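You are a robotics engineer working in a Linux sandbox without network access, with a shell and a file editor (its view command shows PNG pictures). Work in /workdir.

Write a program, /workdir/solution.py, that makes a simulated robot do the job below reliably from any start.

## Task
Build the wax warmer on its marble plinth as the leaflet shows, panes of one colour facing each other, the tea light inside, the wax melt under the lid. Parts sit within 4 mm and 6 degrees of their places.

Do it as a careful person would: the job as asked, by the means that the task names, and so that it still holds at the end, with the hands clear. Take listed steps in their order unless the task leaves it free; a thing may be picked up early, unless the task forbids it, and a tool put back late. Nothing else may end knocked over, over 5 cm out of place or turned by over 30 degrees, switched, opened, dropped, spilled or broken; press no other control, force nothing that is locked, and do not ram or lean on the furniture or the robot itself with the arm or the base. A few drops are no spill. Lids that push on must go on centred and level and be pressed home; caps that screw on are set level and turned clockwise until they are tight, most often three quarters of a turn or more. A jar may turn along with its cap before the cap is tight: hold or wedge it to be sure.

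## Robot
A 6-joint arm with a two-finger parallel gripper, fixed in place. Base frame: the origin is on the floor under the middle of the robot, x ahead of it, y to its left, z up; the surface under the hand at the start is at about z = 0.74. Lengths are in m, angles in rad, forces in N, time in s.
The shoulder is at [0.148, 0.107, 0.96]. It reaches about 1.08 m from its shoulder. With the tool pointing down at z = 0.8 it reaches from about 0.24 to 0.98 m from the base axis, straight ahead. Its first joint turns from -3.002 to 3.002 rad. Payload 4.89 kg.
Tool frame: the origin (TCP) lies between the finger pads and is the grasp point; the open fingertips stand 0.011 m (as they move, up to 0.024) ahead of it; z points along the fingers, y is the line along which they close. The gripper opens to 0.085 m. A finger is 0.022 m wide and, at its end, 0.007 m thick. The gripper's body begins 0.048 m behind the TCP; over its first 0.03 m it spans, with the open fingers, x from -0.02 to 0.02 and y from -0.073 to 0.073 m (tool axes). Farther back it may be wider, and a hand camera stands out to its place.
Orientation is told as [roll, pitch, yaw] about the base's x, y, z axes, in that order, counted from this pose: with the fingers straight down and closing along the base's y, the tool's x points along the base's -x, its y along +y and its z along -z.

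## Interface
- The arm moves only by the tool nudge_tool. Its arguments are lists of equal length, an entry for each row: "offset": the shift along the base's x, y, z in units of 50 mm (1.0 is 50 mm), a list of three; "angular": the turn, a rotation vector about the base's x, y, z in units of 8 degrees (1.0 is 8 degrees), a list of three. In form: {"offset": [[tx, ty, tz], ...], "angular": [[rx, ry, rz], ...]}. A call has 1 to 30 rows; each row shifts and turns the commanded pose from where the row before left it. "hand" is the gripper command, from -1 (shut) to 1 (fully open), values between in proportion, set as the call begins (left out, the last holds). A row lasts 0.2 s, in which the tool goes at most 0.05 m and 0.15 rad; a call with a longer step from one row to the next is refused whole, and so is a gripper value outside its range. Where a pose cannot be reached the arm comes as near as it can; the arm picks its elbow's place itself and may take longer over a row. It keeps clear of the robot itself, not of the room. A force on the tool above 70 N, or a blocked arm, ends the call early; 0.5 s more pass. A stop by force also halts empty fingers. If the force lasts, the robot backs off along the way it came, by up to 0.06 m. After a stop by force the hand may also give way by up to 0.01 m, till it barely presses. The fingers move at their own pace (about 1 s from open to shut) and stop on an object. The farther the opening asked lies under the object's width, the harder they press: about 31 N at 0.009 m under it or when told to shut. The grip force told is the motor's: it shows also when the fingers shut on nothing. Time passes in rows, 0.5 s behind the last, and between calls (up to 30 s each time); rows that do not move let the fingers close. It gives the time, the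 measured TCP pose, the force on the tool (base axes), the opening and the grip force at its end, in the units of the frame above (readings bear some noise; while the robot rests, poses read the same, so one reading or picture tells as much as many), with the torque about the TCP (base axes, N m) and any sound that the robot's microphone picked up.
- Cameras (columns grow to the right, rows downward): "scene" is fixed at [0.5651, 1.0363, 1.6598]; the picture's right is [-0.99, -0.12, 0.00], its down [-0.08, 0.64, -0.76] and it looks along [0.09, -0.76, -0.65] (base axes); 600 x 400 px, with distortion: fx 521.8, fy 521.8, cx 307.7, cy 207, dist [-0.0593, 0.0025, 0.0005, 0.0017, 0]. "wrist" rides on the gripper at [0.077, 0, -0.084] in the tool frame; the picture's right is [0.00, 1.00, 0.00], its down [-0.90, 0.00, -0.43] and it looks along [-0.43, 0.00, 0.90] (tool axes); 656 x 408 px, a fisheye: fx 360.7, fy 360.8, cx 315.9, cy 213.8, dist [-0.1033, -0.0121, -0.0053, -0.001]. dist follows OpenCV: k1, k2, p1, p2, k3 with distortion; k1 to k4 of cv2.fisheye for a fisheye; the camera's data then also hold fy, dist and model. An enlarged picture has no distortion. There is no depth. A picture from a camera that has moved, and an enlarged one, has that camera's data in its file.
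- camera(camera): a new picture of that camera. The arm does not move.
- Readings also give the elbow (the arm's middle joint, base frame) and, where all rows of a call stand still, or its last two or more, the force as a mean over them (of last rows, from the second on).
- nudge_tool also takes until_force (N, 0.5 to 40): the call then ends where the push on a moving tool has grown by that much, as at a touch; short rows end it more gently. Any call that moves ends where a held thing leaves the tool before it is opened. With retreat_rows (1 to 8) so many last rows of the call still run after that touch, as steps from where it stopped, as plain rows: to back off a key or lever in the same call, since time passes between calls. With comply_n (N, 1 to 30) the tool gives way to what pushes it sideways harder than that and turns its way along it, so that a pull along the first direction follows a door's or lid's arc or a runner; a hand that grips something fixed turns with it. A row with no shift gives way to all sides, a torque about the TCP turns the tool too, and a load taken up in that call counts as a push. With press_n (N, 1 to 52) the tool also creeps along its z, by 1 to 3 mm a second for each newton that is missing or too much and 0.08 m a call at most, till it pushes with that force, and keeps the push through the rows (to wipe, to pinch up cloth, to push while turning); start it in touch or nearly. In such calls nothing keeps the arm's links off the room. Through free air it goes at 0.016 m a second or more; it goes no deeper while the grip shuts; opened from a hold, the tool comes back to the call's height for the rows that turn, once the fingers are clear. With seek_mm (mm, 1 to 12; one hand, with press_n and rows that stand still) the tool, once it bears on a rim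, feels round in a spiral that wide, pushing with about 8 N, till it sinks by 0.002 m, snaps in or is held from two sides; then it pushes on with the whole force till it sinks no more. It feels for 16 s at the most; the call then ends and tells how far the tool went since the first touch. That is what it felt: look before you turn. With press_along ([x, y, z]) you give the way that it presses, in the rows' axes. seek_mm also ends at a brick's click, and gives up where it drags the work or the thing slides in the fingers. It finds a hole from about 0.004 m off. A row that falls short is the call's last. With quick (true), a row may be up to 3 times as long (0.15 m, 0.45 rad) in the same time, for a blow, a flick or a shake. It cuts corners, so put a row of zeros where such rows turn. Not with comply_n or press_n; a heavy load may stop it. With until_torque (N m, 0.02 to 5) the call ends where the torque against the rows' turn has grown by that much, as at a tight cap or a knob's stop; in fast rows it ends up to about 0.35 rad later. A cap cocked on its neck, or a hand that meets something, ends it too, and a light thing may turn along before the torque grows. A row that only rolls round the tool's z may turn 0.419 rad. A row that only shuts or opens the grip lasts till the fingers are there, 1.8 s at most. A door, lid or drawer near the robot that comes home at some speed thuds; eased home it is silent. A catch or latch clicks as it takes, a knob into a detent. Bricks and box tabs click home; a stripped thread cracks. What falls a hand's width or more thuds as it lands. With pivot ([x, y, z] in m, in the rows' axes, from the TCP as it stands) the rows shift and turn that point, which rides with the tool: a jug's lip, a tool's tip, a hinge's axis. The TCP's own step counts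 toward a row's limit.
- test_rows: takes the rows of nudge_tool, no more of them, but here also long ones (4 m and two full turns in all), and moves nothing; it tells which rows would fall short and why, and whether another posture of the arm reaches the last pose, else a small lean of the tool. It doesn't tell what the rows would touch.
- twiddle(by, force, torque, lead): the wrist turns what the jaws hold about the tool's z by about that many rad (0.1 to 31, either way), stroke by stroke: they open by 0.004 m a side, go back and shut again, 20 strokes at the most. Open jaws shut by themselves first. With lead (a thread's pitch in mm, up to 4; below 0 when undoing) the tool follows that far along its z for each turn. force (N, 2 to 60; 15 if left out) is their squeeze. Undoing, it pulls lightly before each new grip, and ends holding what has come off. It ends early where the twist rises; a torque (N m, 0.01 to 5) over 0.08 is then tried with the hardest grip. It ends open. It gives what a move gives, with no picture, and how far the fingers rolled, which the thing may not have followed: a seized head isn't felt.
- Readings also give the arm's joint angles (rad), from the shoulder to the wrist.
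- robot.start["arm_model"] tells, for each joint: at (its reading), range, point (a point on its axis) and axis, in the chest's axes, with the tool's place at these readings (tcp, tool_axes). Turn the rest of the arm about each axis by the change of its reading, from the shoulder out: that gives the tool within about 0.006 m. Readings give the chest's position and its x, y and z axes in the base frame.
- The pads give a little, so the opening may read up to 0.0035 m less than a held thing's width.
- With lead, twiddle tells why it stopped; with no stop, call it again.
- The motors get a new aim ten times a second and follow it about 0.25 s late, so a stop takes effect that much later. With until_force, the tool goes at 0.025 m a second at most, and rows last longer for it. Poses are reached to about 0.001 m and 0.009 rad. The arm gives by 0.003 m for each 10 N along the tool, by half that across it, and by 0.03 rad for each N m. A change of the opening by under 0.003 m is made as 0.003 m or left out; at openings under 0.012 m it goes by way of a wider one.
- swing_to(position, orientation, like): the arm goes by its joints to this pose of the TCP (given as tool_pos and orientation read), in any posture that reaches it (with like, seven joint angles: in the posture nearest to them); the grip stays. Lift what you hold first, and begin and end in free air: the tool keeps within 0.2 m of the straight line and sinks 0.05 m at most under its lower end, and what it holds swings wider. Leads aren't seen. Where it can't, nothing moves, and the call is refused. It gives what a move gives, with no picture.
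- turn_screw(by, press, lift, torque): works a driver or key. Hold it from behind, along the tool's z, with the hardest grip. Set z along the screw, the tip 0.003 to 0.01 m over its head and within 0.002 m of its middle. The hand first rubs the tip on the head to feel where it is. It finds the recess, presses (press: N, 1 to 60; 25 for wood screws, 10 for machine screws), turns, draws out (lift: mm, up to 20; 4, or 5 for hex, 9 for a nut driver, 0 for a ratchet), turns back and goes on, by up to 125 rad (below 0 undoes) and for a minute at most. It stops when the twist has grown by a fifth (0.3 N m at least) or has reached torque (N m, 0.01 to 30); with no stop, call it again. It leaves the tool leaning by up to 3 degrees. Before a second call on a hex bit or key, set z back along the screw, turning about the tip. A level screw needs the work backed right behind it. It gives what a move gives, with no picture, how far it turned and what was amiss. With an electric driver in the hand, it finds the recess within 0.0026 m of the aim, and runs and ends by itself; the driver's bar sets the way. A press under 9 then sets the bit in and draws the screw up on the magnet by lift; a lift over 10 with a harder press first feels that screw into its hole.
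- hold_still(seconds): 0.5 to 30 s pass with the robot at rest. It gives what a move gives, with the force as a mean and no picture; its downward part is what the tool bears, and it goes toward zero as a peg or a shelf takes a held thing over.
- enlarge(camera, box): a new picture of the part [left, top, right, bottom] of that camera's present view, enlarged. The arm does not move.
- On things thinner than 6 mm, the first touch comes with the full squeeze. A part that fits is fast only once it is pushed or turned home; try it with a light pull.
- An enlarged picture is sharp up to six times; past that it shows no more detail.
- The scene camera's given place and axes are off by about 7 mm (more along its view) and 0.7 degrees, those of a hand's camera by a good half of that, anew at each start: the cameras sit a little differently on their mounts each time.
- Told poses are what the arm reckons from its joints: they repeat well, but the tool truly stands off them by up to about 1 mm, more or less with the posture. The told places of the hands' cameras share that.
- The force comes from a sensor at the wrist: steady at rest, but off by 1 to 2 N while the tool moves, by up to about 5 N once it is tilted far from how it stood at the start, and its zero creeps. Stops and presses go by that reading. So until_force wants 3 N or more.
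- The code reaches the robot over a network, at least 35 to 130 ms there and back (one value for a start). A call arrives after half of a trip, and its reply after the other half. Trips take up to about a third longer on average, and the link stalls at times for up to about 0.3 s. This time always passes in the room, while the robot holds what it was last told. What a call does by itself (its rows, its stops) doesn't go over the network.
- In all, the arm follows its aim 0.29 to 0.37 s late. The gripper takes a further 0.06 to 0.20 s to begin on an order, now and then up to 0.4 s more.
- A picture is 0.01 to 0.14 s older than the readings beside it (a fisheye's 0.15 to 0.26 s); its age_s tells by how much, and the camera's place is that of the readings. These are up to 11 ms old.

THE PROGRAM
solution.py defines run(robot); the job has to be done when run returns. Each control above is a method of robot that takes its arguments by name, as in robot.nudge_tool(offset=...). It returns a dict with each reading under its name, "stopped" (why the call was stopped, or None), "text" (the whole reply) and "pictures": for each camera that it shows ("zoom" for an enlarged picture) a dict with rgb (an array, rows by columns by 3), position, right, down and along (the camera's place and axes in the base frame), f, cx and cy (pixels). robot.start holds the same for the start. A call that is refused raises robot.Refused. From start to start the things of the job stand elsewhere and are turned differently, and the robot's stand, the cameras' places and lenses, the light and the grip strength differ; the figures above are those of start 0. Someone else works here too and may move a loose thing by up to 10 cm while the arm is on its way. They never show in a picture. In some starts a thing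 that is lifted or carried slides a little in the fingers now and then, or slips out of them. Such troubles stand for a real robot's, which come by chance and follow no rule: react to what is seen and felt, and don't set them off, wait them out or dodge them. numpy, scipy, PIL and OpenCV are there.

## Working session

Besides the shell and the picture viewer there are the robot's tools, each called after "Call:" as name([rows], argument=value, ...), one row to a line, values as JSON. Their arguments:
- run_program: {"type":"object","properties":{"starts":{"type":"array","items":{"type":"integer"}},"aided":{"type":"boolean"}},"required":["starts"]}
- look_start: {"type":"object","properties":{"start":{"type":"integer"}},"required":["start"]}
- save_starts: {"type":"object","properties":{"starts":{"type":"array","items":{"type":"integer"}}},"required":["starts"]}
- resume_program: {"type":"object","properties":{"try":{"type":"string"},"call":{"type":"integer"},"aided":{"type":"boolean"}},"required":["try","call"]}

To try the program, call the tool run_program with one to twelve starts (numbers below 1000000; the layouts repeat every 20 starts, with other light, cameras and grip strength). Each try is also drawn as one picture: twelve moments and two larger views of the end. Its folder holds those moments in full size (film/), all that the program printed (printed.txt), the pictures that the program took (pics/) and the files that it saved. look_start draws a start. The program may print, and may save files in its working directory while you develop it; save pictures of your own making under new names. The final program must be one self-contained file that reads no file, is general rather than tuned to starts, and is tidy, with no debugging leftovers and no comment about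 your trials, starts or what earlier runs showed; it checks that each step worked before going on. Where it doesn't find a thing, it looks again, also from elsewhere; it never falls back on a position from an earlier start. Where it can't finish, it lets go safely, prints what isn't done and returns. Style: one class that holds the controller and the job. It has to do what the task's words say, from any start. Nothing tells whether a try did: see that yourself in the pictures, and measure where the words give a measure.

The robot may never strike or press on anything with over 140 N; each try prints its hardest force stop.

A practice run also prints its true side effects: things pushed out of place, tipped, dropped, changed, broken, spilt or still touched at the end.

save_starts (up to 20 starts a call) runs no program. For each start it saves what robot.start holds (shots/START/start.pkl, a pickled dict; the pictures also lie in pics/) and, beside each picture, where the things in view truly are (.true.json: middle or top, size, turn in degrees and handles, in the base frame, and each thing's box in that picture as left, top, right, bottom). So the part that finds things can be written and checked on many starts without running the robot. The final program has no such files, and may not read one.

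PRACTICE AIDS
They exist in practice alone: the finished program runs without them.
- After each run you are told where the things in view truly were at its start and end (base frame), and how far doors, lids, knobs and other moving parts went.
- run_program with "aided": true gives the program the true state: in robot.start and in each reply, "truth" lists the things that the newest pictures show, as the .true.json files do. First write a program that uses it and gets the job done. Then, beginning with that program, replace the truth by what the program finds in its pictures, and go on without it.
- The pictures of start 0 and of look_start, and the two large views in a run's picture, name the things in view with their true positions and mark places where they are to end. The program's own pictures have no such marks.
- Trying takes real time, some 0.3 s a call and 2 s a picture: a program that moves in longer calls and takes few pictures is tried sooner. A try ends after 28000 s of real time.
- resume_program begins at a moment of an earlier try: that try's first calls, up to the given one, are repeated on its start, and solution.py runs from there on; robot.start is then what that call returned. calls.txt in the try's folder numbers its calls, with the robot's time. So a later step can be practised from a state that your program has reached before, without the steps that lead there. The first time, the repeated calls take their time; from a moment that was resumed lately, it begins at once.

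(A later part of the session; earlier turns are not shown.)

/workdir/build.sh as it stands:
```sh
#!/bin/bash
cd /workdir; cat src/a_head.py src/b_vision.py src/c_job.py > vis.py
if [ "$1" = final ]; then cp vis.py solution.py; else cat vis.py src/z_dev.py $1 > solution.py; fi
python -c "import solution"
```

```bash
cd /workdir && sed -n 420,745p src/c_job.py
```

```text
        grid = np.array(list(itertools.product(np.arange(0.44, 0.8, 0.11), np.arange(-0.45, 0.36, 0.1), [TABLE])))
        shunned = np.vstack([self.rim] + part.failed_places)
        room = np.minimum(distance_to(self.obstacles(part), grid), cdist(grid, shunned).min(1))
        return grid[np.argsort(-room)[:6]]

    def rests_for(self, part):
        """Steps that stand a part up: a pane in its stand, anything else on the table."""
        if part.sort == "pane":
            return self.slots_for(part)
        return [Record(part=part, host=None, place=level(*point, yaw), depth=0, slack=6 * MM)
                for point in self.open_places(part) for yaw in yaws_of(part.kind, 30)]

    @staticmethod
    def gap_for(part, grip):
        """How far the fingers open to go round a part."""
        return min(grip.width + (14 if part.kind.sides else 18) * MM, 0.085)

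    @staticmethod
    def hover_for(part, grip, hand):
        """The pose, back along the fingers, from which the camera looks at a part."""
        return hand @ shift(z=min(part.kind.size[2] - grip.tips[2], 25 * MM) + 25 * MM)

    def choose_spin(self, step, grip):
        """The best of the alike turns of a part in its seat, as (cost, spin)."""
        points = hand_points(min(grip.width + 9 * MM, 0.085))
        boxes = self.obstacles(step.part, step.host)
        options = []
        for spin in step.part.kind.spins:
            hand = seat_of(step) @ spin @ grip.pose
            options.append((self.awkwardness([hand, shift(z=step.depth + 8 * MM) @ hand], points, boxes), spin))
        return min(options, key=lambda option: option[0])

    def choose_grip(self, part, grips, steps):
        """The grip and the step that suit each other and the way the part lies, or None. The part's
        pose becomes that of its likenesses to which the grip belongs."""
        boxes = self.obstacles(part)
        best, least = None, math.inf
        for grip in sorted(grips, key=lambda grip: tilt_of(grip.pose)):
            if tilt_of(grip.pose) / (16 * DEG) > least or sum(grip is other for other in part.failed_grips) > 1:
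                continue
            pads = box(np.eye(4), (-PAD, -grip.width / 2, -tip_length(grip.width)), (PAD, grip.width / 2, 0.015))
            points = np.vstack([hand_points(self.gap_for(part, grip)), box_points([pads], 6 * MM)])
            takes = []
            for like in part.kind.likenesses:
                grasp = part.pose @ like @ grip.pose
                poses = [grasp, self.hover_for(part, grip, grasp), shift(z=25 * MM) @ grasp]
                takes.append((self.awkwardness(poses, points, boxes), like))
            taking, like = min(takes, key=lambda option: option[0])
            for step in steps if taking < least else []:
                cost = taking + self.choose_spin(step, grip)[0]
                if cost < least:
                    best, least = (like, grip, step), cost
        if best is None:
            return None
        part.pose = part.pose @ best[0]
        return best[1:]

    # ---- handling

    def spot(self, part):
        """Measures a part from where the hand hovers. Tells whether it is there."""
        view = self.close_up(part, part.host or part)
        if part.views:
            self.unblock([view], part)
            share, points = agreement([view], part.kind.edges, part.pose, 1.5 * MM)
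            return share > 0.3 or points < 25
        if part.host:
            rack = self.measure([view], part.host, (8, 8, 0, 0, 0, 4))
            if rack is None:
                return False
            self.relocate(part.host, rack.pose)
            result = self.measure([view], part, (2, 2, 0, 2, 2, 3))
        else:
            result = self.measure([view], part, (10, 10, 2, 0, 0, 5) if part.kind.sides else (10, 10, 0, 0, 0, 0))
        if result is None or (not part.host and self.tint([view], part, result.pose) < 0.25):
            return False
        part.pose = level(*result.pose[:2, 3], part.pose[2, 3], yaw_of(result.pose))
        return True

    def drag_clear(self, part):
        """Draws a part that the fingers cannot get round toward the open, under the shut fingertips."""
        boxes, points = self.obstacles(part), box_points(body(part), 10 * MM) + [0, 0, 3 * MM]
        middle, fingers = middle_of(part)[:3, 3], hand_points(0)
        low, high = self.rim.min(0)[:2] + 0.07, self.rim.max(0)[:2] - 0.07

        def openness(way):
            gaps = [distance_to(boxes, points + share * way).min() for share in np.linspace(0, 1, 12)]
            free = min(gaps) > min(gaps[0], 5 * MM) - 2 * MM and (low < (middle + way)[:2]).all() and (
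                (middle + way)[:2] < high).all()
            return min(gaps[-1], 0.07) - 0.1 * np.linalg.norm(way) if free else -1

        ways = [length * turn(z=angle * DEG)[:3, 0] for length in (0.04, 0.08, 0.12) for angle in range(0, 360, 10)]
        hands = [level(*middle + [0, 0, 8 * MM], yaw * DEG) @ turn(y=lean * DEG) @ shift(z=tip_length(0))
                 for yaw in range(-150, 151, 15) for lean in (0, 15, -15, 30)]
        way = max(ways, key=openness)
        costs = [self.awkwardness([shift(*share * way) @ hand for share in (0, 0.25, 0.5, 1)]
                                  + [hand @ shift(z=0.05)], fingers, boxes) for hand in hands]
        if openness(way) > -1 and min(costs) < math.inf:
            hand = hands[np.argmin(costs)]
            self.set_opening(0)
            self.travel(hand @ shift(z=0.05))
            if self.feel(hand @ shift(z=-0.03), 4, stride=4 * MM):
                self.send(between(self.aim, shift(*way) @ self.aim, 6 * MM, 1), press_n=7, press_along=[0, 0, -1])
            self.glide(within_reach(shift(z=0.05) @ self.aim))
            part.pose = shift(*way) @ part.pose

    def approach(self, step):
        """Hovers over the part with open fingers. Gives the grip, and the step for which it serves:
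        the given one, or one that first stands the part up."""
        part = step.part
        usual, slanted = GRIPS[part.sort]
        for _ in range(3):
            upright = abs(part.pose[2, 2]) > math.cos(20 * DEG)
            choice = (upright and self.choose_grip(part, usual, [step])
                      or self.choose_grip(part, usual + slanted, self.rests_for(part)))
            if choice is None:
                part.found = False
                if part.views:
                    self.drag_clear(part)
                raise RuntimeError(f"the hand cannot get at the {part.name}")
            grip, expected = choice[0], part.pose
            self.set_opening(self.gap_for(part, grip))
            self.travel(self.hover_for(part, grip, part.pose @ grip.pose))
            if not self.spot(part):
                part.found = False
                raise RuntimeError(f"the {part.name} is not where it was")
            if apart(part.pose, expected) < 8 * MM:
                break
        return choice

    def take(self, part, grip):
        """Grips the part and lifts it clear. A grip that loses it gets a second chance; one that
        cannot close on it or lift it does not."""
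        part.failed_grips.append(grip)
        grasp = part.pose @ grip.pose
        hover = self.hover_for(part, grip, grasp)
        self.settle(hover, within=0.6 * MM)
        touched = self.feel(grasp, 5, stride=4 * MM)
        if not touched or np.linalg.norm(self.hand[:3, 3] - grasp[:3, 3]) < 2.5 * MM:
            self.set_opening(max(grip.width - 12 * MM, 0))
            if abs(self.opening - grip.width) < min(4 * MM, grip.width / 2):
                dx, _, dz = (inverse(self.hand) @ grasp)[:3, 3]
                self.held, self.grip, self.in_hand = part, grip, shift(dx, 0, dz) @ inverse(grip.pose)
                holder = self.posts[0] if part.host is self.plinth else part.host
                top = holder.pose[2, 3] + holder.kind.size[2] if holder else part.pose[2, 3]
                lift = within_reach(shift(z=top - part.pose[2, 3] + 25 * MM) @ self.aim)
                part.host, part.misses, part.views = None, 0, []
                if not self.feel(lift, 20, stride=5 * MM):
                    part.failed_grips = []
                    return
                self.glide(grasp, stride=5 * MM)
                self.held = None
            self.set_opening(self.gap_for(part, grip))
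        part.failed_grips.append(grip)
        part.found = False
        self.glide(hover, stride=10 * MM)
        raise RuntimeError(f"the fingers could not take the {part.name}")

    def measure_hold(self, view):
        """Measures how the part sits in the fingers. It may have slid down or turned, but a small
        change in height or tilt, or a rise, is more likely the fit's own error."""
        part, grip = self.held, self.grip
        spin = 1 if part.kind.sides else 0

        def measured(along, down, tilt):
            spread = (1, along, down, tilt, spin, spin) if grip.edgewise else (along, 1, down, spin, tilt, spin)
            return self.measure([view], part, spread, grip.tips)

        result, turned = measured(8, 22, 1), measured(12, 22, 20)
        if turned and tilt_of(inverse(part.pose) @ turned.pose) > 4.5 * DEG and (
                not result or turned.quality > result.quality + 0.04):
            result = turned
        elif result and not grip.edgewise:
            slide = (inverse(part.pose) @ result.pose)[:3, 3]
            if np.abs(slide).max() < 2 * MM or slide[2] > 2 * MM:
                unmoved = measured(2, 0, 0.5 if part.kind.size[2] > 50 * MM else 0)
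                result = unmoved if unmoved and unmoved.quality > result.quality - 0.15 else result
        if result:
            self.in_hand, part.pose = inverse(self.hand) @ result.pose, result.pose

    def measure_site(self, view, step):
        """Measures what the part goes into; panes and the frame go by the tops of the posts, too. Tells
        whether it is there, as far as the view can show."""
        host = step.host
        posts = self.posts if host is self.plinth and step.part.sort in ("pane", "top frame") else []
        edges = np.vstack([host.kind.edges] + [placed(inverse(host.pose) @ post.pose, POST_TOP) for post in posts])
        self.unblock([view], host, *posts)
        result = fit([view], edges, host.pose, (4, 4, 0, 0, 0, 1.5 if host.kind.sides else 0))
        shows, matches = result.points >= (100 if posts else 25), result.quality > (0.33 if posts else 0.4)
        if shows and matches:
            self.relocate(host, result.pose)
        return matches or not shows

    def lower(self, step, seat):
        """Lowers the held part into the seat by feel. Tells whether it went in; if not, lifts it again."""
        part = self.held

        def hand_at(height, sideways=0.0):
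            return shift(z=height) @ seat @ shift(y=sideways) @ inverse(self.in_hand)

        self.settle(hand_at(step.depth + 2.5 * MM), self.in_hand[:3, 3])
        touched = False
        if part.sort == "pane" and step.host is self.plinth:
            # A wiggle draws a leaning post's groove over the pane's edge.
            entered = step.depth - 10 * MM
            touched = self.feel(hand_at(entered), 4)
            if not touched:
                self.glide(*(hand_at(entered, way * MM) for way in (3, -3, 0)), stride=1 * MM)
                touched = self.feel(hand_at(8 * MM), 5, stride=4 * MM)
        if not touched:
            self.feel(hand_at(-4 * MM), 10 if part.sort == "post" else 4, stride=1.5 * MM)
        height = part.pose[2, 3] - seat[2, 3]
        # A round part drops the last bit, where the fingertips meet the rim of its seat.
        tips = moved(self.hand, [0, 0, -tip_length(self.opening)])[2] - part.pose[2, 3]
        drop = 0 if part.kind.sides else max(0, step.depth - tips + PAD * math.sin(tilt_of(self.hand)))
        if height < step.slack + drop:
            return True
        self.glide(shift(z=step.depth + 6 * MM - height) @ self.aim, stride=6 * MM)
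        return False

    def put(self, step):
        """Carries the held part to its seat, puts it in and lets go."""
        part, grip = self.held, self.grip
        spin = self.choose_spin(step, grip)[1]
        part.failed_places.append(seat_of(step)[:3, 3])
        for nudges in (NUDGES[:1], NUDGES[:1], NUDGES):
            seat = seat_of(step) @ spin
            above = shift(z=step.depth + 25 * MM) @ seat @ inverse(self.in_hand)
            self.travel(within_reach(above @ shift(0 if part.kind.sides else 25 * MM)))
            site = moved(seat, spots(35, step.depth / MM)[:, :3])
            view = self.picture(np.vstack([box_points(body(part), 30 * MM), site]))
            self.measure_hold(view)
            if step.host and not self.measure_site(view, step):
                self.find([self.plinth if step.host.fitted else step.host], rounds=1)
            elif any(self.lower(step, seat_of(step) @ shift(*nudge) @ spin) for nudge in nudges):
                break
        else:
            raise RuntimeError(f"the {part.name} does not go in")
        part.host, part.pose, part.failed_places = step.host, seat_of(step) @ spin, []
        self.let_go()

    def let_go(self):
        part, self.held = self.held, None
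        self.set_opening(self.grip.width + 9 * MM)
        self.glide(self.hover_for(part, self.grip, self.aim), stride=8 * MM, rest=2)

    def is_seated(self, step):
        """Looks whether a part that has just been let go sits in its place."""
        part = step.part
        if part.sort == "pane":
            self.glide(within_reach(shift(z=25 * MM) @ self.aim @ shift(y=20 * MM)), rest=2)
        spread = (3, 3, 4, 4, 4, 4) if part.kind.sides else (4, 4, 0, 0, 0, 0)
        result = self.measure([self.close_up(part)], part, spread)
        return result is not None and lies_at(part, result.pose, seat_of(step), 3.5 * MM, 5.5 * DEG)

    def post_leans(self):
        """Looks from above whether a post leans, as it does when a pane has missed its groove."""
        self.travel(within_reach(level(*self.plinth.pose[:2, 3], 0.98, yaw_of(self.aim)) @ shift(35 * MM)))
        view = self.close_up(*self.posts)
        top = shift(z=KINDS["post"].size[2])
        fits = [(post, self.measure([view], post, (0, 0, 0, 4, 4, 3))) for post in self.posts]
        return any(result and apart(result.pose @ top, post.pose @ top) > 3.3 * MM for post, result in fits)

    def install(self, step):
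        """Builds one part in and checks it, going back to whatever went wrong."""
        part = step.part
        for _ in range(12):
            try:
                if self.held:
                    self.set_down()
                if not part.found:
                    self.look_for(step)
                if part.host is step.host:
                    if part.sort != "pane" or not self.post_leans():
                        return
                    print(f"Trying again: the {part.name} is not in its grooves.")
                grip, goal = self.approach(step)
                self.take(part, grip)
                self.put(goal)
                if goal is step and not self.is_seated(step):
                    part.found, part.host, part.misses = False, None, 1
            except RuntimeError as trouble:
                print(f"Trying again: {trouble}.")
        raise RuntimeError(f"the {part.name} could not be built in")

    def set_down(self):
        """Stands the held part in a free place."""
        rests = [(self.choose_spin(rest, self.grip)[0], rest) for rest in self.rests_for(self.held)]
        cost, rest = min(rests, key=lambda option: option[0], default=(math.inf, None))
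        if cost == math.inf:
            raise RuntimeError(f"there is no place to put the {self.held.name} down")
        self.put(rest)

    def withdraw(self):
        """Lowers whatever is still held till it touches, over a free place if there is a way to one,
        lets go and takes the hand away."""
        if self.held:
            poses = [shift(*point) @ shift(z=0.03) @ inverse(self.in_hand) for point in self.open_places(self.held)]
            ways = (self.way_to(within_reach(pose)) for pose in poses)
            self.glide(*next(filter(None, ways), []))
            self.feel(shift(z=TABLE - self.aim[2, 3]) @ self.aim, 5, stride=4 * MM)
            self.let_go()
        self.glide(within_reach(shift(z=0.08) @ self.aim), within_reach(shift(z=0.08) @ self.aim, 0.12))

    def work(self):
        try:
            self.get_bearings()
            for step in self.steps():
                self.install(step)
                step.part.fitted = True
        except (RuntimeError, self.robot.Refused) as trouble:
            missing = [step.part.name for step in self.steps() if not step.part.fitted]
            print(f"Stopped: {trouble}. Not built in: {', '.join(missing)}.")
        for _ in range(3):
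            try:
                return self.withdraw()
            except (RuntimeError, self.robot.Refused) as trouble:
                print(f"While taking the hand away: {trouble}.")


def run(robot):
    Builder(robot).work()
```

```bash
cd /workdir && cat src/b_vision.py && cat src/z_dev.py && cat an.sh && ./build.sh && echo built
```

```text
# ------------------------------------------------------------------ vision
# A view is a picture with its camera's pose and lens, and the boxes that stand
# in the way of the camera: the fingers, their load and other things.

CELL = 2 * MM


def make_view(picture, correction, fingers=(), load=()):
    axes = np.column_stack([picture["right"], picture["down"], picture["along"]])
    told = shift(*picture["position"])
    told[:3, :3] = Rotation.from_matrix(axes).as_matrix()
    logs = np.log(picture["rgb"].astype(np.float32) + 14)
    mixing = np.array([[1 / 3, 1, 0], [1 / 3, -1, 0.7], [1 / 3, 0, -0.7]], np.float32)
    return Record(rgb=picture["rgb"], smooth_rgb=cv2.blur(picture["rgb"], (3, 3)), image=logs @ mixing, fields={},
                  told=told, pose=told @ correction, fingers=list(fingers), load=list(load), blockers=list(fingers),
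                  focal=np.array([picture["f"], picture.get("fy", picture["f"])]),
                  centre=np.array([picture["cx"], picture["cy"]]), size=np.array(picture["rgb"].shape[1::-1]),
                  fisheye=picture["dist"] if picture.get("model") == "fisheye" else None)


def project(view, points, camera=None):
    camera = view.pose if camera is None else camera
    local = (points - camera[:3, 3]) @ camera[:3, :3]
    if view.fisheye is None:
        return local[..., :2] / np.maximum(local[..., 2:], 1e-6) * view.focal + view.centre
    radius = np.linalg.norm(local[..., :2], axis=-1, keepdims=True) + 1e-12
    angle = np.minimum(np.arctan2(radius, local[..., 2:]), 1.25)
    bent = angle * (1 + angle ** 2 * np.polyval(view.fisheye[::-1], angle ** 2))
    return local[..., :2] / radius * bent * view.focal + view.centre


def in_sight(view, points):
    pixels = project(view, points)
    sight = points - view.pose[:3, 3]
    inside = ((pixels > 3) & (pixels < view.size - 4)).all(1)
    inside &= sight @ view.pose[:3, 2] > 0.5 * np.linalg.norm(sight, axis=1)
    return inside & ~hidden_by(view.blockers, view.pose[:3, 3], points)


def showing(view, edges, pose):
    """The rows of an edge model that the view shows when the thing is at pose."""
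    sight = moved(inverse(pose), view.pose[:3, 3]) - edges[:, :3]
    a, b = (sight * edges[:, 6:9]).sum(1) > 0, (sight * edges[:, 9:12]).sum(1) > 0
    edges = edges[(a ^ b) | (a & b & (edges[:, 12] > 0))]
    return edges[in_sight(view, moved(pose, edges[:, :3]))]


def outline(view, edges, pose):
    """Pixels of the edge points, and the unit normals of the edges there."""
    pixels = project(view, moved(pose, edges[:, :3]))
    along = project(view, moved(pose, edges[:, :3] + 1e-4 * edges[:, 3:6])) - pixels
    along /= np.linalg.norm(along, axis=1, keepdims=True) + 1e-12
    return pixels, along[:, ::-1] * [-1, 1]


def pixel_size(view, pose):
    """About how wide a pixel is at the thing, in m."""
    return abs((pose[:3, 3] - view.pose[:3, 3]) @ view.pose[:3, 2]) / view.focal[0]


def edge_field(image, blur, faint=0.05):
    """Edge directions as doubled angles; their length nears 1 for any step clearly above faint."""
    smooth = cv2.GaussianBlur(image, (0, 0), blur)
    gx, gy = (cv2.Sobel(smooth, cv2.CV_32F, *order, scale=2.5 * blur / 8) for order in ((1, 0), (0, 1)))
    xx, xy, yy = (gx * gx).sum(2), (gx * gy).sum(2), (gy * gy).sum(2)
    return np.dstack([xx - yy, 2 * xy]) / (xx + yy + faint ** 2)[..., None]


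def chroma(rgb):
    logs = np.log(np.asarray(rgb, np.float32) + 2)
    return np.minimum(logs[..., :2] - logs[..., 1:], 1.5)


def table_grey(view):
    """The camera's colour cast, from the greys of a picture of the table."""
    smooth = cv2.blur(view.rgb, (5, 5))[::4, ::4]
    tints = chroma(smooth)
    return np.median(tints[(np.linalg.norm(tints, axis=2) < 0.25) & (smooth.mean(2) > 50)], axis=0)


def has_colour(rgb, colour, grey):
    middle, leeway = COLOURS[colour]
    return np.linalg.norm((chroma(rgb) - grey - middle) / leeway, axis=-1) < 1


def alike(colour, other):
    """Whether the one colour may be taken for the other."""
    (a, a_leeway), (b, b_leeway) = np.array(COLOURS[colour]), np.array(COLOURS[other])
    return np.linalg.norm((a - b) / (a_leeway + b_leeway)) < 1


def colour_share(views, points, colour, grey):
    """How many of the points that are in sight have the colour."""
    hits = []
    for view in views:
        u, v = np.round(project(view, points[in_sight(view, points)])).astype(int).T
        hits.extend(has_colour(view.smooth_rgb[v, u], colour, grey))
    return float(np.mean(hits)) if len(hits) > 3 else None


def make_plan(views, low, high):
    """A grid over a part of the table, on which the views are laid over each other."""
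    x, y = (np.arange(a, b + 4 * CELL, CELL) for a, b in zip(low, high))
    return Record(views=views, x=x[:len(x) // 4 * 4], y=y[:len(y) // 4 * 4], fields={})


def plan_field(plan, z):
    """The edges on the level plane at z (rows along y), as a mean that favours the steep views."""
    if z not in plan.fields:
        x, y = np.meshgrid(plan.x.reshape(-1, 4).mean(1), plan.y.reshape(-1, 4).mean(1))
        points = np.dstack([x, y, np.full_like(x, z)])
        total, weights = 0, 0.02
        for view in plan.views:
            sight = view.pose[:3, 3] - points
            seen = in_sight(view, points.reshape(-1, 3)).reshape(x.shape)
            weight = cv2.erode(seen * (sight[..., 2] / np.linalg.norm(sight, axis=2)) ** 4, np.ones((3, 3)))
            weight, pixels = (cv2.resize(a.astype(np.float32), None, fx=4, fy=4)
                              for a in (weight, project(view, points)))
            blur = max(0.3, 0.4 * CELL * view.focal[0] / max(view.pose[2, 3] - z, 0.05))
            flat = cv2.remap(cv2.GaussianBlur(view.image, (0, 0), blur), pixels, None, cv2.INTER_LINEAR)
            total, weights = total + edge_field(flat, 0.9) * weight[..., None], weights + weight
        plan.fields[z] = total / weights[..., None]
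    return plan.fields[z]


def scan(plan, edges, yaws, count, z=TABLE):
    """The best places of a level thing by its level upper edges: (score, pose), best first."""
    edges = edges[(edges[:, 8] > 0.6) & (np.abs(edges[:, 5]) < 0.1)]
    heights = np.round(edges[:, 2] / (2 * MM)) * 2 * MM
    radius = int(np.linalg.norm(edges[:, :2], axis=1).max() / CELL) + 2
    best, best_yaw = -1.0, 0.0
    for yaw in yaws:
        score = 0
        for height in np.unique(heights):
            rows = placed(turn(z=yaw), edges[heights == height])
            u, v = (np.round(rows[:, :2] / CELL).astype(int) + radius).T
            normal = 2 * np.arctan2(rows[:, 3], -rows[:, 4])
            kernel = np.zeros((2, 2 * radius + 1, 2 * radius + 1), np.float32)
            np.add.at(kernel, (slice(None), v, u), [np.cos(normal), np.sin(normal)])
            field = plan_field(plan, round(z + height, 3))
            score = score + sum(cv2.filter2D(field[..., k], -1, kernel[k], borderType=cv2.BORDER_CONSTANT)
                                for k in range(2)) / len(edges)
        best, best_yaw = np.maximum(best, score), np.where(score > best, yaw, best_yaw)
    v, u = np.nonzero((best == cv2.dilate(best, np.ones((15, 15)))) & (best > 0.12))
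    order = np.argsort(-best[v, u])[:count]
    return [(float(best[i, j]), level(plan.x[j], plan.y[i], z, best_yaw[i, j])) for i, j in zip(v[order], u[order])]


def edge_points(view, edges, pose, reach):
    """For each edge point the nearest clear edge in the picture: pixels, normals, which were found."""
    pixels, normals = outline(view, edges, pose)
    steps = np.arange(-reach - 1.5, reach + 1.6, 0.5)
    across = np.array([-1.5, 0, 1.5])[:, None, None, None] * (normals[:, ::-1] * [-1, 1])[:, None]
    samples = pixels[:, None] + steps[:, None] * normals[:, None] + across
    if "smooth" not in view.fields:
        view.fields["smooth"] = cv2.GaussianBlur(view.image, (0, 0), 0.8)
    profiles = np.stack([map_coordinates(view.fields["smooth"][..., c], [samples[..., 1], samples[..., 0]],
                                         order=1, mode="nearest").mean(0) for c in range(3)], -1)
    strength = np.linalg.norm(profiles[:, 4:] - profiles[:, :-4], axis=2)
    before, here, after = strength[:, :-2], strength[:, 1:-1], strength[:, 2:]
    offsets = steps[3:-3] + 0.25 * (before - after) / np.minimum(before - 2 * here + after, -1e-9)
    peaks = (here >= before) & (here > after) & (here > 0.03)
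    merit = np.where(peaks, np.sqrt(here) * np.exp(-(steps[3:-3] / reach) ** 2), 0)
    pick = np.arange(len(pixels)), merit.argmax(1)
    found = merit[pick] > 0
    return pixels + np.where(found, offsets[pick], 0)[:, None] * normals, normals, found


def agreement(views, edges, pose, within):
    """The share of the edge points in sight that lie on an edge of the pictures, and their number."""
    hits = []
    for view in views:
        rows = showing(view, edges, pose)
        if len(rows):
            leeway = max(within / pixel_size(view, pose @ shift(*rows[:, :3].mean(0))), 0.8)
            pixels, normals = outline(view, rows, pose)
            targets, _, found = edge_points(view, rows, pose, leeway + 1)
            aligned = field_at(view, 1.2, pixels, normals) > 0.1
            hits.append(found & aligned & (np.linalg.norm(targets - pixels, axis=1) < leeway))
    hits = np.concatenate(hits) if hits else np.zeros(0)
    return (float(hits.mean()) if len(hits) else 0.0), len(hits)


def field_at(view, blur, pixels, normals):
    """How well the picture's edges at the pixels run the way the model's do, from -1 to 1."""
    if blur not in view.fields:
        view.fields[blur] = edge_field(view.image, blur)
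    u, v = np.moveaxis(np.clip(np.round(pixels), 0, view.size - 1).astype(int), -1, 0)
    field = view.fields[blur][v, u]
    x, y = normals[..., 0], normals[..., 1]
    return field[..., 0] * (x * x - y * y) + field[..., 1] * 2 * x * y


def rough_fits(views, edges, start, spread, pivot, count, grain):
    """The likeliest of a cloud of twists about the pivot, each within the spread (m, rad) of start."""
    random = np.random.default_rng(0)
    frame = start @ shift(*pivot)
    shown = [(view, showing(view, edges, start)) for view in views]
    shown = [(view, rows[::max(1, len(rows) // 120)]) for view, rows in shown if len(rows)]
    if not shown:
        return [np.zeros(6)]

    def scores(twists, detail):
        turns = Rotation.from_rotvec(twists[:, 3:]).as_matrix()
        total = 0
        for view, rows in shown:
            points = np.einsum("kij,nj->kni", turns, rows[:, :3] - pivot) + twists[:, None, :3]
            blur = 1.2 * 2 ** np.clip(round(math.log2(grain * detail / pixel_size(view, frame) / 1.2)), 0, 3)
            normals = outline(view, rows, start)[1]
            total = total + field_at(view, blur, project(view, moved(frame, points)), normals).sum(1)
        return total

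    twists = random.uniform(-1, 1, (5000, 6)) * spread
    twists[:1000] *= 0.35
    twists[0] = 0
    seeds = twists[np.argsort(-scores(twists, 0.6 * MM))[:40]]
    for scale, detail in ((0.15, 0.5 * MM), (0.08, 0.3 * MM), (0.04, 0.2 * MM), (0.02, 0.15 * MM)):
        cloud = seeds[:, None] + random.normal(0, scale, (len(seeds), 60, 6)) * spread
        cloud[:, 0] = seeds
        marks = scores(cloud.reshape(-1, 6), detail).reshape(len(seeds), -1)
        order = np.argsort(-marks.max(1))[:max(count, len(seeds) * 2 // 3)]
        seeds = cloud[order, marks.argmax(1)[order]]
    return list(seeds[:count])


def fit(views, edges, start, spread, pivot=(0, 0, 0), count=3, grain=1):
    """Fits an edge model to the views, near start. The spread tells how far it may lie off in its
    own axes, as three shifts in mm and three turns about the pivot in degrees."""
    spread = np.asarray(spread, float) * [MM, MM, MM, DEG, DEG, DEG]
    leeway = np.maximum(spread / 2, 1e-6)
    pivot = np.asarray(pivot, float)

    def pose_at(six):
        return start @ shift(*pivot) @ twist(six) @ shift(*-pivot)

    results = []
    for six in rough_fits(views, edges, start, spread, pivot, count, grain):
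        for reach in (0.8 * MM, 0.5 * MM, 0.35 * MM):
            pose, matches = pose_at(six), []
            for view in views:
                rows = showing(view, edges, pose)
                if len(rows):
                    size = pixel_size(view, pose @ shift(*rows[:, :3].mean(0)))
                    targets, normals, found = edge_points(view, rows, pose, max(grain * reach / size, 2))
                    matches.append((view, rows[found, :3], targets[found], normals[found],
                                    max(0.6, 0.3 * grain * reach / size)))

            def residuals(x):
                at = pose_at(x)
                misses = [((project(view, moved(at, points)) - targets) * normals).sum(1) / noise
                          for view, points, targets, normals, noise in matches]
                softened = [np.sign(miss) * np.sqrt(np.log1p(miss ** 2)) for miss in misses]
                return np.concatenate(softened + [x / leeway])

            six = least_squares(residuals, six, x_scale=leeway, max_nfev=8).x
        quality, points = agreement(views, edges, pose_at(six), grain * 0.3 * MM)
        results.append(Record(pose=pose_at(six), quality=quality, points=points))
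    return max(results, key=lambda result: result.quality)


def table_rim(views, grey):
    """Points round the rim of the grey table top, as far as it lies in the table's area."""
    x, y = (np.arange(a, b, 0.01) for a, b in zip(*TABLE_AREA))
    marks = [np.pad(np.where(has_colour(view.smooth_rgb, "pale", grey), 1, -0.5), 1) for view in views]
    plain = votes(views, marks, np.stack(np.meshgrid(x, y, TABLE, indexing="ij"), -1)[:, :, 0]) > 0
    front = max(x[(plain.mean(1) < 0.6) & (x < 0.5)], default=x[0]) + 0.01
    sides = y[plain[(x > front) & (x < 0.8)].mean(0) > 0.5]
    right, left = (sides[0], sides[-1]) if len(sides) else (y[0], y[-1])
    corners = [(front, right, TABLE), (front, left, TABLE), (x[-1], left, TABLE), (x[-1], right, TABLE)]
    return np.vstack([np.linspace(corners[k - 1], corners[k], 60) for k in range(4)])


def evidence(view, colour, grey, known, rim):
    """How much each pixel speaks for a lost thing of this colour, from -1 to 1. Beyond the table's
    rim, and where a known thing may hide it or be taken for it, a pixel says little."""
    brightness = view.smooth_rgb.mean(2)
    border = np.clip(project(view, rim), -9999, 9999).astype(np.int32)
    table = cv2.fillPoly(np.zeros(brightness.shape, np.uint8), [border], 1)
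    match = has_colour(view.smooth_rgb, colour, grey) & (brightness > 12)
    if alike(colour, "pale"):
        match &= brightness > 1.12 * cv2.medianBlur(brightness.astype(np.uint8), 151)
    elif colour == "walnut":
        bare = brightness[has_colour(view.smooth_rgb, "pale", grey) & (table > 0)]
        match &= brightness < 0.62 * np.median(bare if len(bare) else brightness)
    marks = (np.where(match, 1, -1) * np.where(table, 1, 0.15)).astype(np.float32)
    covers = [(view.fingers + view.load, True)]
    covers += [(body(thing), thing.name == "leaflet" or any(alike(colour, other) for other in thing.colours
                                                            if other != "oak")) for thing in known]
    for boxes, confusing in covers:
        for pose, half in boxes:
            points = box_points([(pose, half + 4 * MM)], 30 * MM)
            points = points[(points - view.pose[:3, 3]) @ view.pose[:3, 2] > 20 * MM]
            if len(points) > 2:
                hull = cv2.convexHull(np.round(project(view, points)).astype(np.int32))
                covered = cv2.fillConvexPoly(np.zeros(marks.shape, np.uint8), hull, 1) > 0
                marks[covered] = np.clip(marks[covered], -0.2, 0.2 if confusing else 1)
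    return cv2.copyMakeBorder(cv2.GaussianBlur(marks, (0, 0), 1.5), 1, 1, 1, 1, cv2.BORDER_CONSTANT, value=0)


def votes(views, marks, points):
    """The evidence for the points, summed over the views."""
    total = 0
    for view, picture in zip(views, marks):
        u, v = np.moveaxis(np.clip(project(view, points) + 1.5, 0, view.size + 1).astype(int), -1, 0)
        total = total + picture[v, u]
    return total


def blobs(views, marks, low, high, cell, count, likely):
    """The middles of the places over a part of the table with the most evidence, which counts less
    far from the likely point."""
    axes = [np.arange(a, b, cell) for a, b in zip((*low, TABLE + 2 * MM), (*high, TABLE + 0.19))]
    grid = np.stack(np.meshgrid(*axes, indexing="ij"), -1)
    weight = np.maximum(votes(views, marks, grid) - 1.05, 0) ** 2
    weight /= 1 + (np.linalg.norm((grid - likely)[..., :2], axis=-1) / 0.12) ** 2
    found = []
    for _ in range(count):
        density = gaussian_filter(weight, 12 * MM / cell, mode="constant")
        if density.max() <= 0:
            break
        near = np.linalg.norm(grid - grid[np.unravel_index(density.argmax(), density.shape)], axis=-1) < 0.07
        found.append(np.average(grid[near], axis=0, weights=weight[near] + 1e-9))
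        weight[near] = 0
    return found


def tumbled_poses(views, marks, kind, near, boxes, count):
    """The poses near a point, turned in any way, that best explain the evidence. It hardly tells a
    top from a foot, or a pane's height from its width, so each pose comes both ways."""
    random = np.random.default_rng(0)
    middle = np.array([0, 0, kind.size[2] / 2])
    model = kind.edges[random.permutation(len(kind.edges))[:120], :3] - middle
    model *= np.linspace(0.95, 0.2, len(model))[:, None] ** 0.5
    faces = kind.size.min() / kind.size
    boxes = [each for each in boxes if apart(each[0], shift(*near)) < 0.2]

    def scores(turns, places):
        points = np.einsum("kij,nj->kni", turns.as_matrix(), model) + places[:, None]
        some = points[:, :16].reshape(-1, 3)
        buried = (distance_to(boxes, some) < -3 * MM) | (some[:, 2] < TABLE - 2 * MM)
        total = -buried.reshape(len(places), -1).mean(1) * len(views)
        for view, picture in zip(views, marks):
            sight = near - view.pose[:3, 3]
            area = np.abs(sight @ turns.as_matrix()) @ faces / np.linalg.norm(sight)
            total += area * votes([view], [picture], points).mean(1)
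        return total

    turns, places = Rotation.from_quat(random.normal(size=(6000, 4))), near + random.normal(0, 11 * MM, (6000, 3))
    best = np.argsort(-scores(turns, places))[:50]
    for scale in (1, 0.7, 0.5, 0.35, 0.25, 0.15, 0.1):
        parents = np.repeat(best, 50)
        noise = random.normal(0, scale, (len(parents), 6)) * (np.arange(len(parents)) % 50 > 0)[:, None]
        turns = Rotation.from_rotvec(noise[:, 3:] * 14 * DEG) * turns[parents]
        places = places[parents] + noise[:, :3] * 7 * MM
        result = scores(turns, places).reshape(-1, 50)
        best = (50 * np.arange(len(result)) + result.argmax(1))[np.argsort(-result.max(1))]
    others = [turn(x=math.pi)] if not kind.reversible else [turn(y=QUARTER)] if kind.sides == 2 else []
    return [shift(*places[k]) @ turn(*turns[k].as_rotvec()) @ other @ shift(*-middle)
            for k in best[:count] for other in [np.eye(4)] + others]


def calibrate(views, edges, pose):
    """The camera's true pose against its told one, from views of a level thing near pose."""
    x = np.zeros(9)

    def thing(x):
        return pose @ level(x[6], x[7], 0, x[8])

    matches = []
    for view in views:
        own = fit([view], edges, pose, (12, 12, 10, 1.5, 1.5, 4))
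        if own.quality > 0.45:
            rows = showing(view, edges, own.pose)
            targets, normals, found = edge_points(view, rows, own.pose, 2.5)
            matches.append((view, rows[found, :3], targets[found], normals[found]))
    if len(matches) < max(4, len(views) - 1):
        return None

    def residuals(x):
        misses = [((project(view, moved(thing(x), points), view.told @ twist(x)) - targets) * normals).sum(1)
                  for view, points, targets, normals in matches]
        return np.concatenate(misses + [x[:3] / (4 * MM), x[3:6] / (0.5 * DEG)])

    for scale in (10, 3, 0.7):
        solved = least_squares(residuals, x, loss="cauchy", f_scale=scale, x_scale=MM)
        x = solved.x
    return Record(correction=twist(x), pose=thing(x), miss=float(np.median(np.abs(solved.fun))))




# ======== development only
import pickle, time, traceback
from PIL import Image
LOG = []; SHOTS = []; B = [None]
def six(p): return np.r_[p[:3,3]*1000,np.degrees(Rotation.from_matrix(p[:3,:3]).as_rotvec())].round(1).tolist()
def note(*a): LOG.append('%6.1f '%B[0].reply['time']+' '.join(str(x) for x in a))
def overlay(view,edges,pose,col=(0,255,255)):
    im=view.rgb.copy(); rows=showing(view,edges,pose)
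    if len(rows):
        for u,v in project(view,moved(pose,rows[:,:3])): cv2.circle(im,(int(round(u*8)),int(round(v*8))),7,col,-1,cv2.LINE_AA,3)
    return im
_fit=fit
def fit(views,edges,start,spread,*a,**k):
    r=_fit(views,edges,start,spread,*a,**k)
    n=len(SHOTS); SHOTS.append(dict(views=[dict({k:x for k,x in vars(v).items() if k not in('fields','image','smooth_rgb','rgb')},key=int(v.rgb.sum())) for v in views[:6]],
        edges=edges.astype(np.float32),start=start,spread=spread,a=a,k=k,pose=r.pose,q=r.quality,n=r.points,where=[f.name for f in traceback.extract_stack()[-7:-1] if f.name not in('g','<lambda>','<listcomp>')]))
    note('  fit#%d'%n,len(edges),np.array(spread).tolist(),'d',six(inverse(start)@r.pose),'q %.2f n %d'%(r.quality,r.points))
    Image.fromarray(overlay(views[0],edges,r.pose)).save('fit%03d.jpg'%n,quality=88)
    return r
def _wrap(name,after=None):
    f=getattr(Builder,name)
    def g(self,*a,**k):
        lab=[getattr(x,'name',None) or getattr(getattr(x,'part',None),'name',None) for x in a]
        if not after: note(name,*[l for l in lab if l])
        t=time.process_time()
        try: r=f(self,*a,**k)
        except RuntimeError as e:
            note(name,'RAISES',e); raise
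        if after: note(' ',name,*[l for l in lab if l],after(self,a,r),'cpu %.1f'%(time.process_time()-t))
        return r
    setattr(Builder,name,g)
for _n in ('install','approach','take','put','find','survey','search','look_for','set_down','withdraw','drag_clear'): _wrap(_n)
_wrap('seek',lambda s,a,r:(a[1].found,six(a[1].pose)))
_wrap('calibrate_camera',lambda s,a,r:(r,six(s.correction),six(s.plinth.pose)))
_wrap('settle',lambda s,a,r:six(inverse(a[0]@shift(*(a[1] if len(a)>1 else (0,0,0))))@s.hand@shift(*(a[1] if len(a)>1 else (0,0,0)))))
_wrap('feel',lambda s,a,r:(r,'left',six(inverse(a[0])@s.hand)[:3],'F',s.reply['wrist_force'],s.reply['moment']))
_wrap('travel',lambda s,a,r:six(s.hand))
_wrap('set_opening',lambda s,a,r:(round(a[0],4),s.opening,s.reply['grip_force']))
_wrap('is_seated',lambda s,a,r:r)
_wrap('spot',lambda s,a,r:(r,six(a[0].pose)))
_wrap('measure_hold',lambda s,a,r:(r,six(s.in_hand)))
_read=Builder.read
def read(self,reply):
    _read(self,reply); B[0]=self
    if reply['stopped'] and 'force' not in reply['stopped']: note(reply['text'].replace('\n',' | ')[-300:])
    if reply['stopped'] and 'force' not in reply['stopped']: note('STOP',reply['stopped'],six(self.hand))
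    if 'hud' in reply['text'] or 'ound' in reply['text']: note('SOUND',[l for l in reply['text'].split('\n') if 'hud' in l or 'ound' in l])
Builder.read=read
_run=run
def run(robot):
    try: _run(robot)
    except Exception:
        LOG.append(traceback.format_exc()); print(traceback.format_exc()[-600:])
    pickle.dump(SHOTS,open('fits.pkl','wb'))
    open('log.txt','w').write('\n'.join(LOG)+'\n')

_wrap('lower',lambda s,a,r:r)
_wrap('choose_grip',lambda s,a,r:r and (round(r[0].width,3),six(r[0].pose),r[1].host and r[1].host.name))
_wrap('look_for',lambda s,a,r:(six(middle_of(a[0].part)),'tilt %.0f'%np.degrees(tilt_of(a[0].part.pose)),a[0].part.host and a[0].part.host.name))
_wrap('post_leans',lambda s,a,r:r)
#!/bin/bash
for d in runs/$1_start*; do echo "== $(basename $d)"; grep -E "RAISES|lower .*False|is_seated.*False|SOUND|look_for.*tilt|set_down|drag_clear|Traceback|seek .*False|spot .*False" $d/log.txt | cut -c1-140; done
built
```

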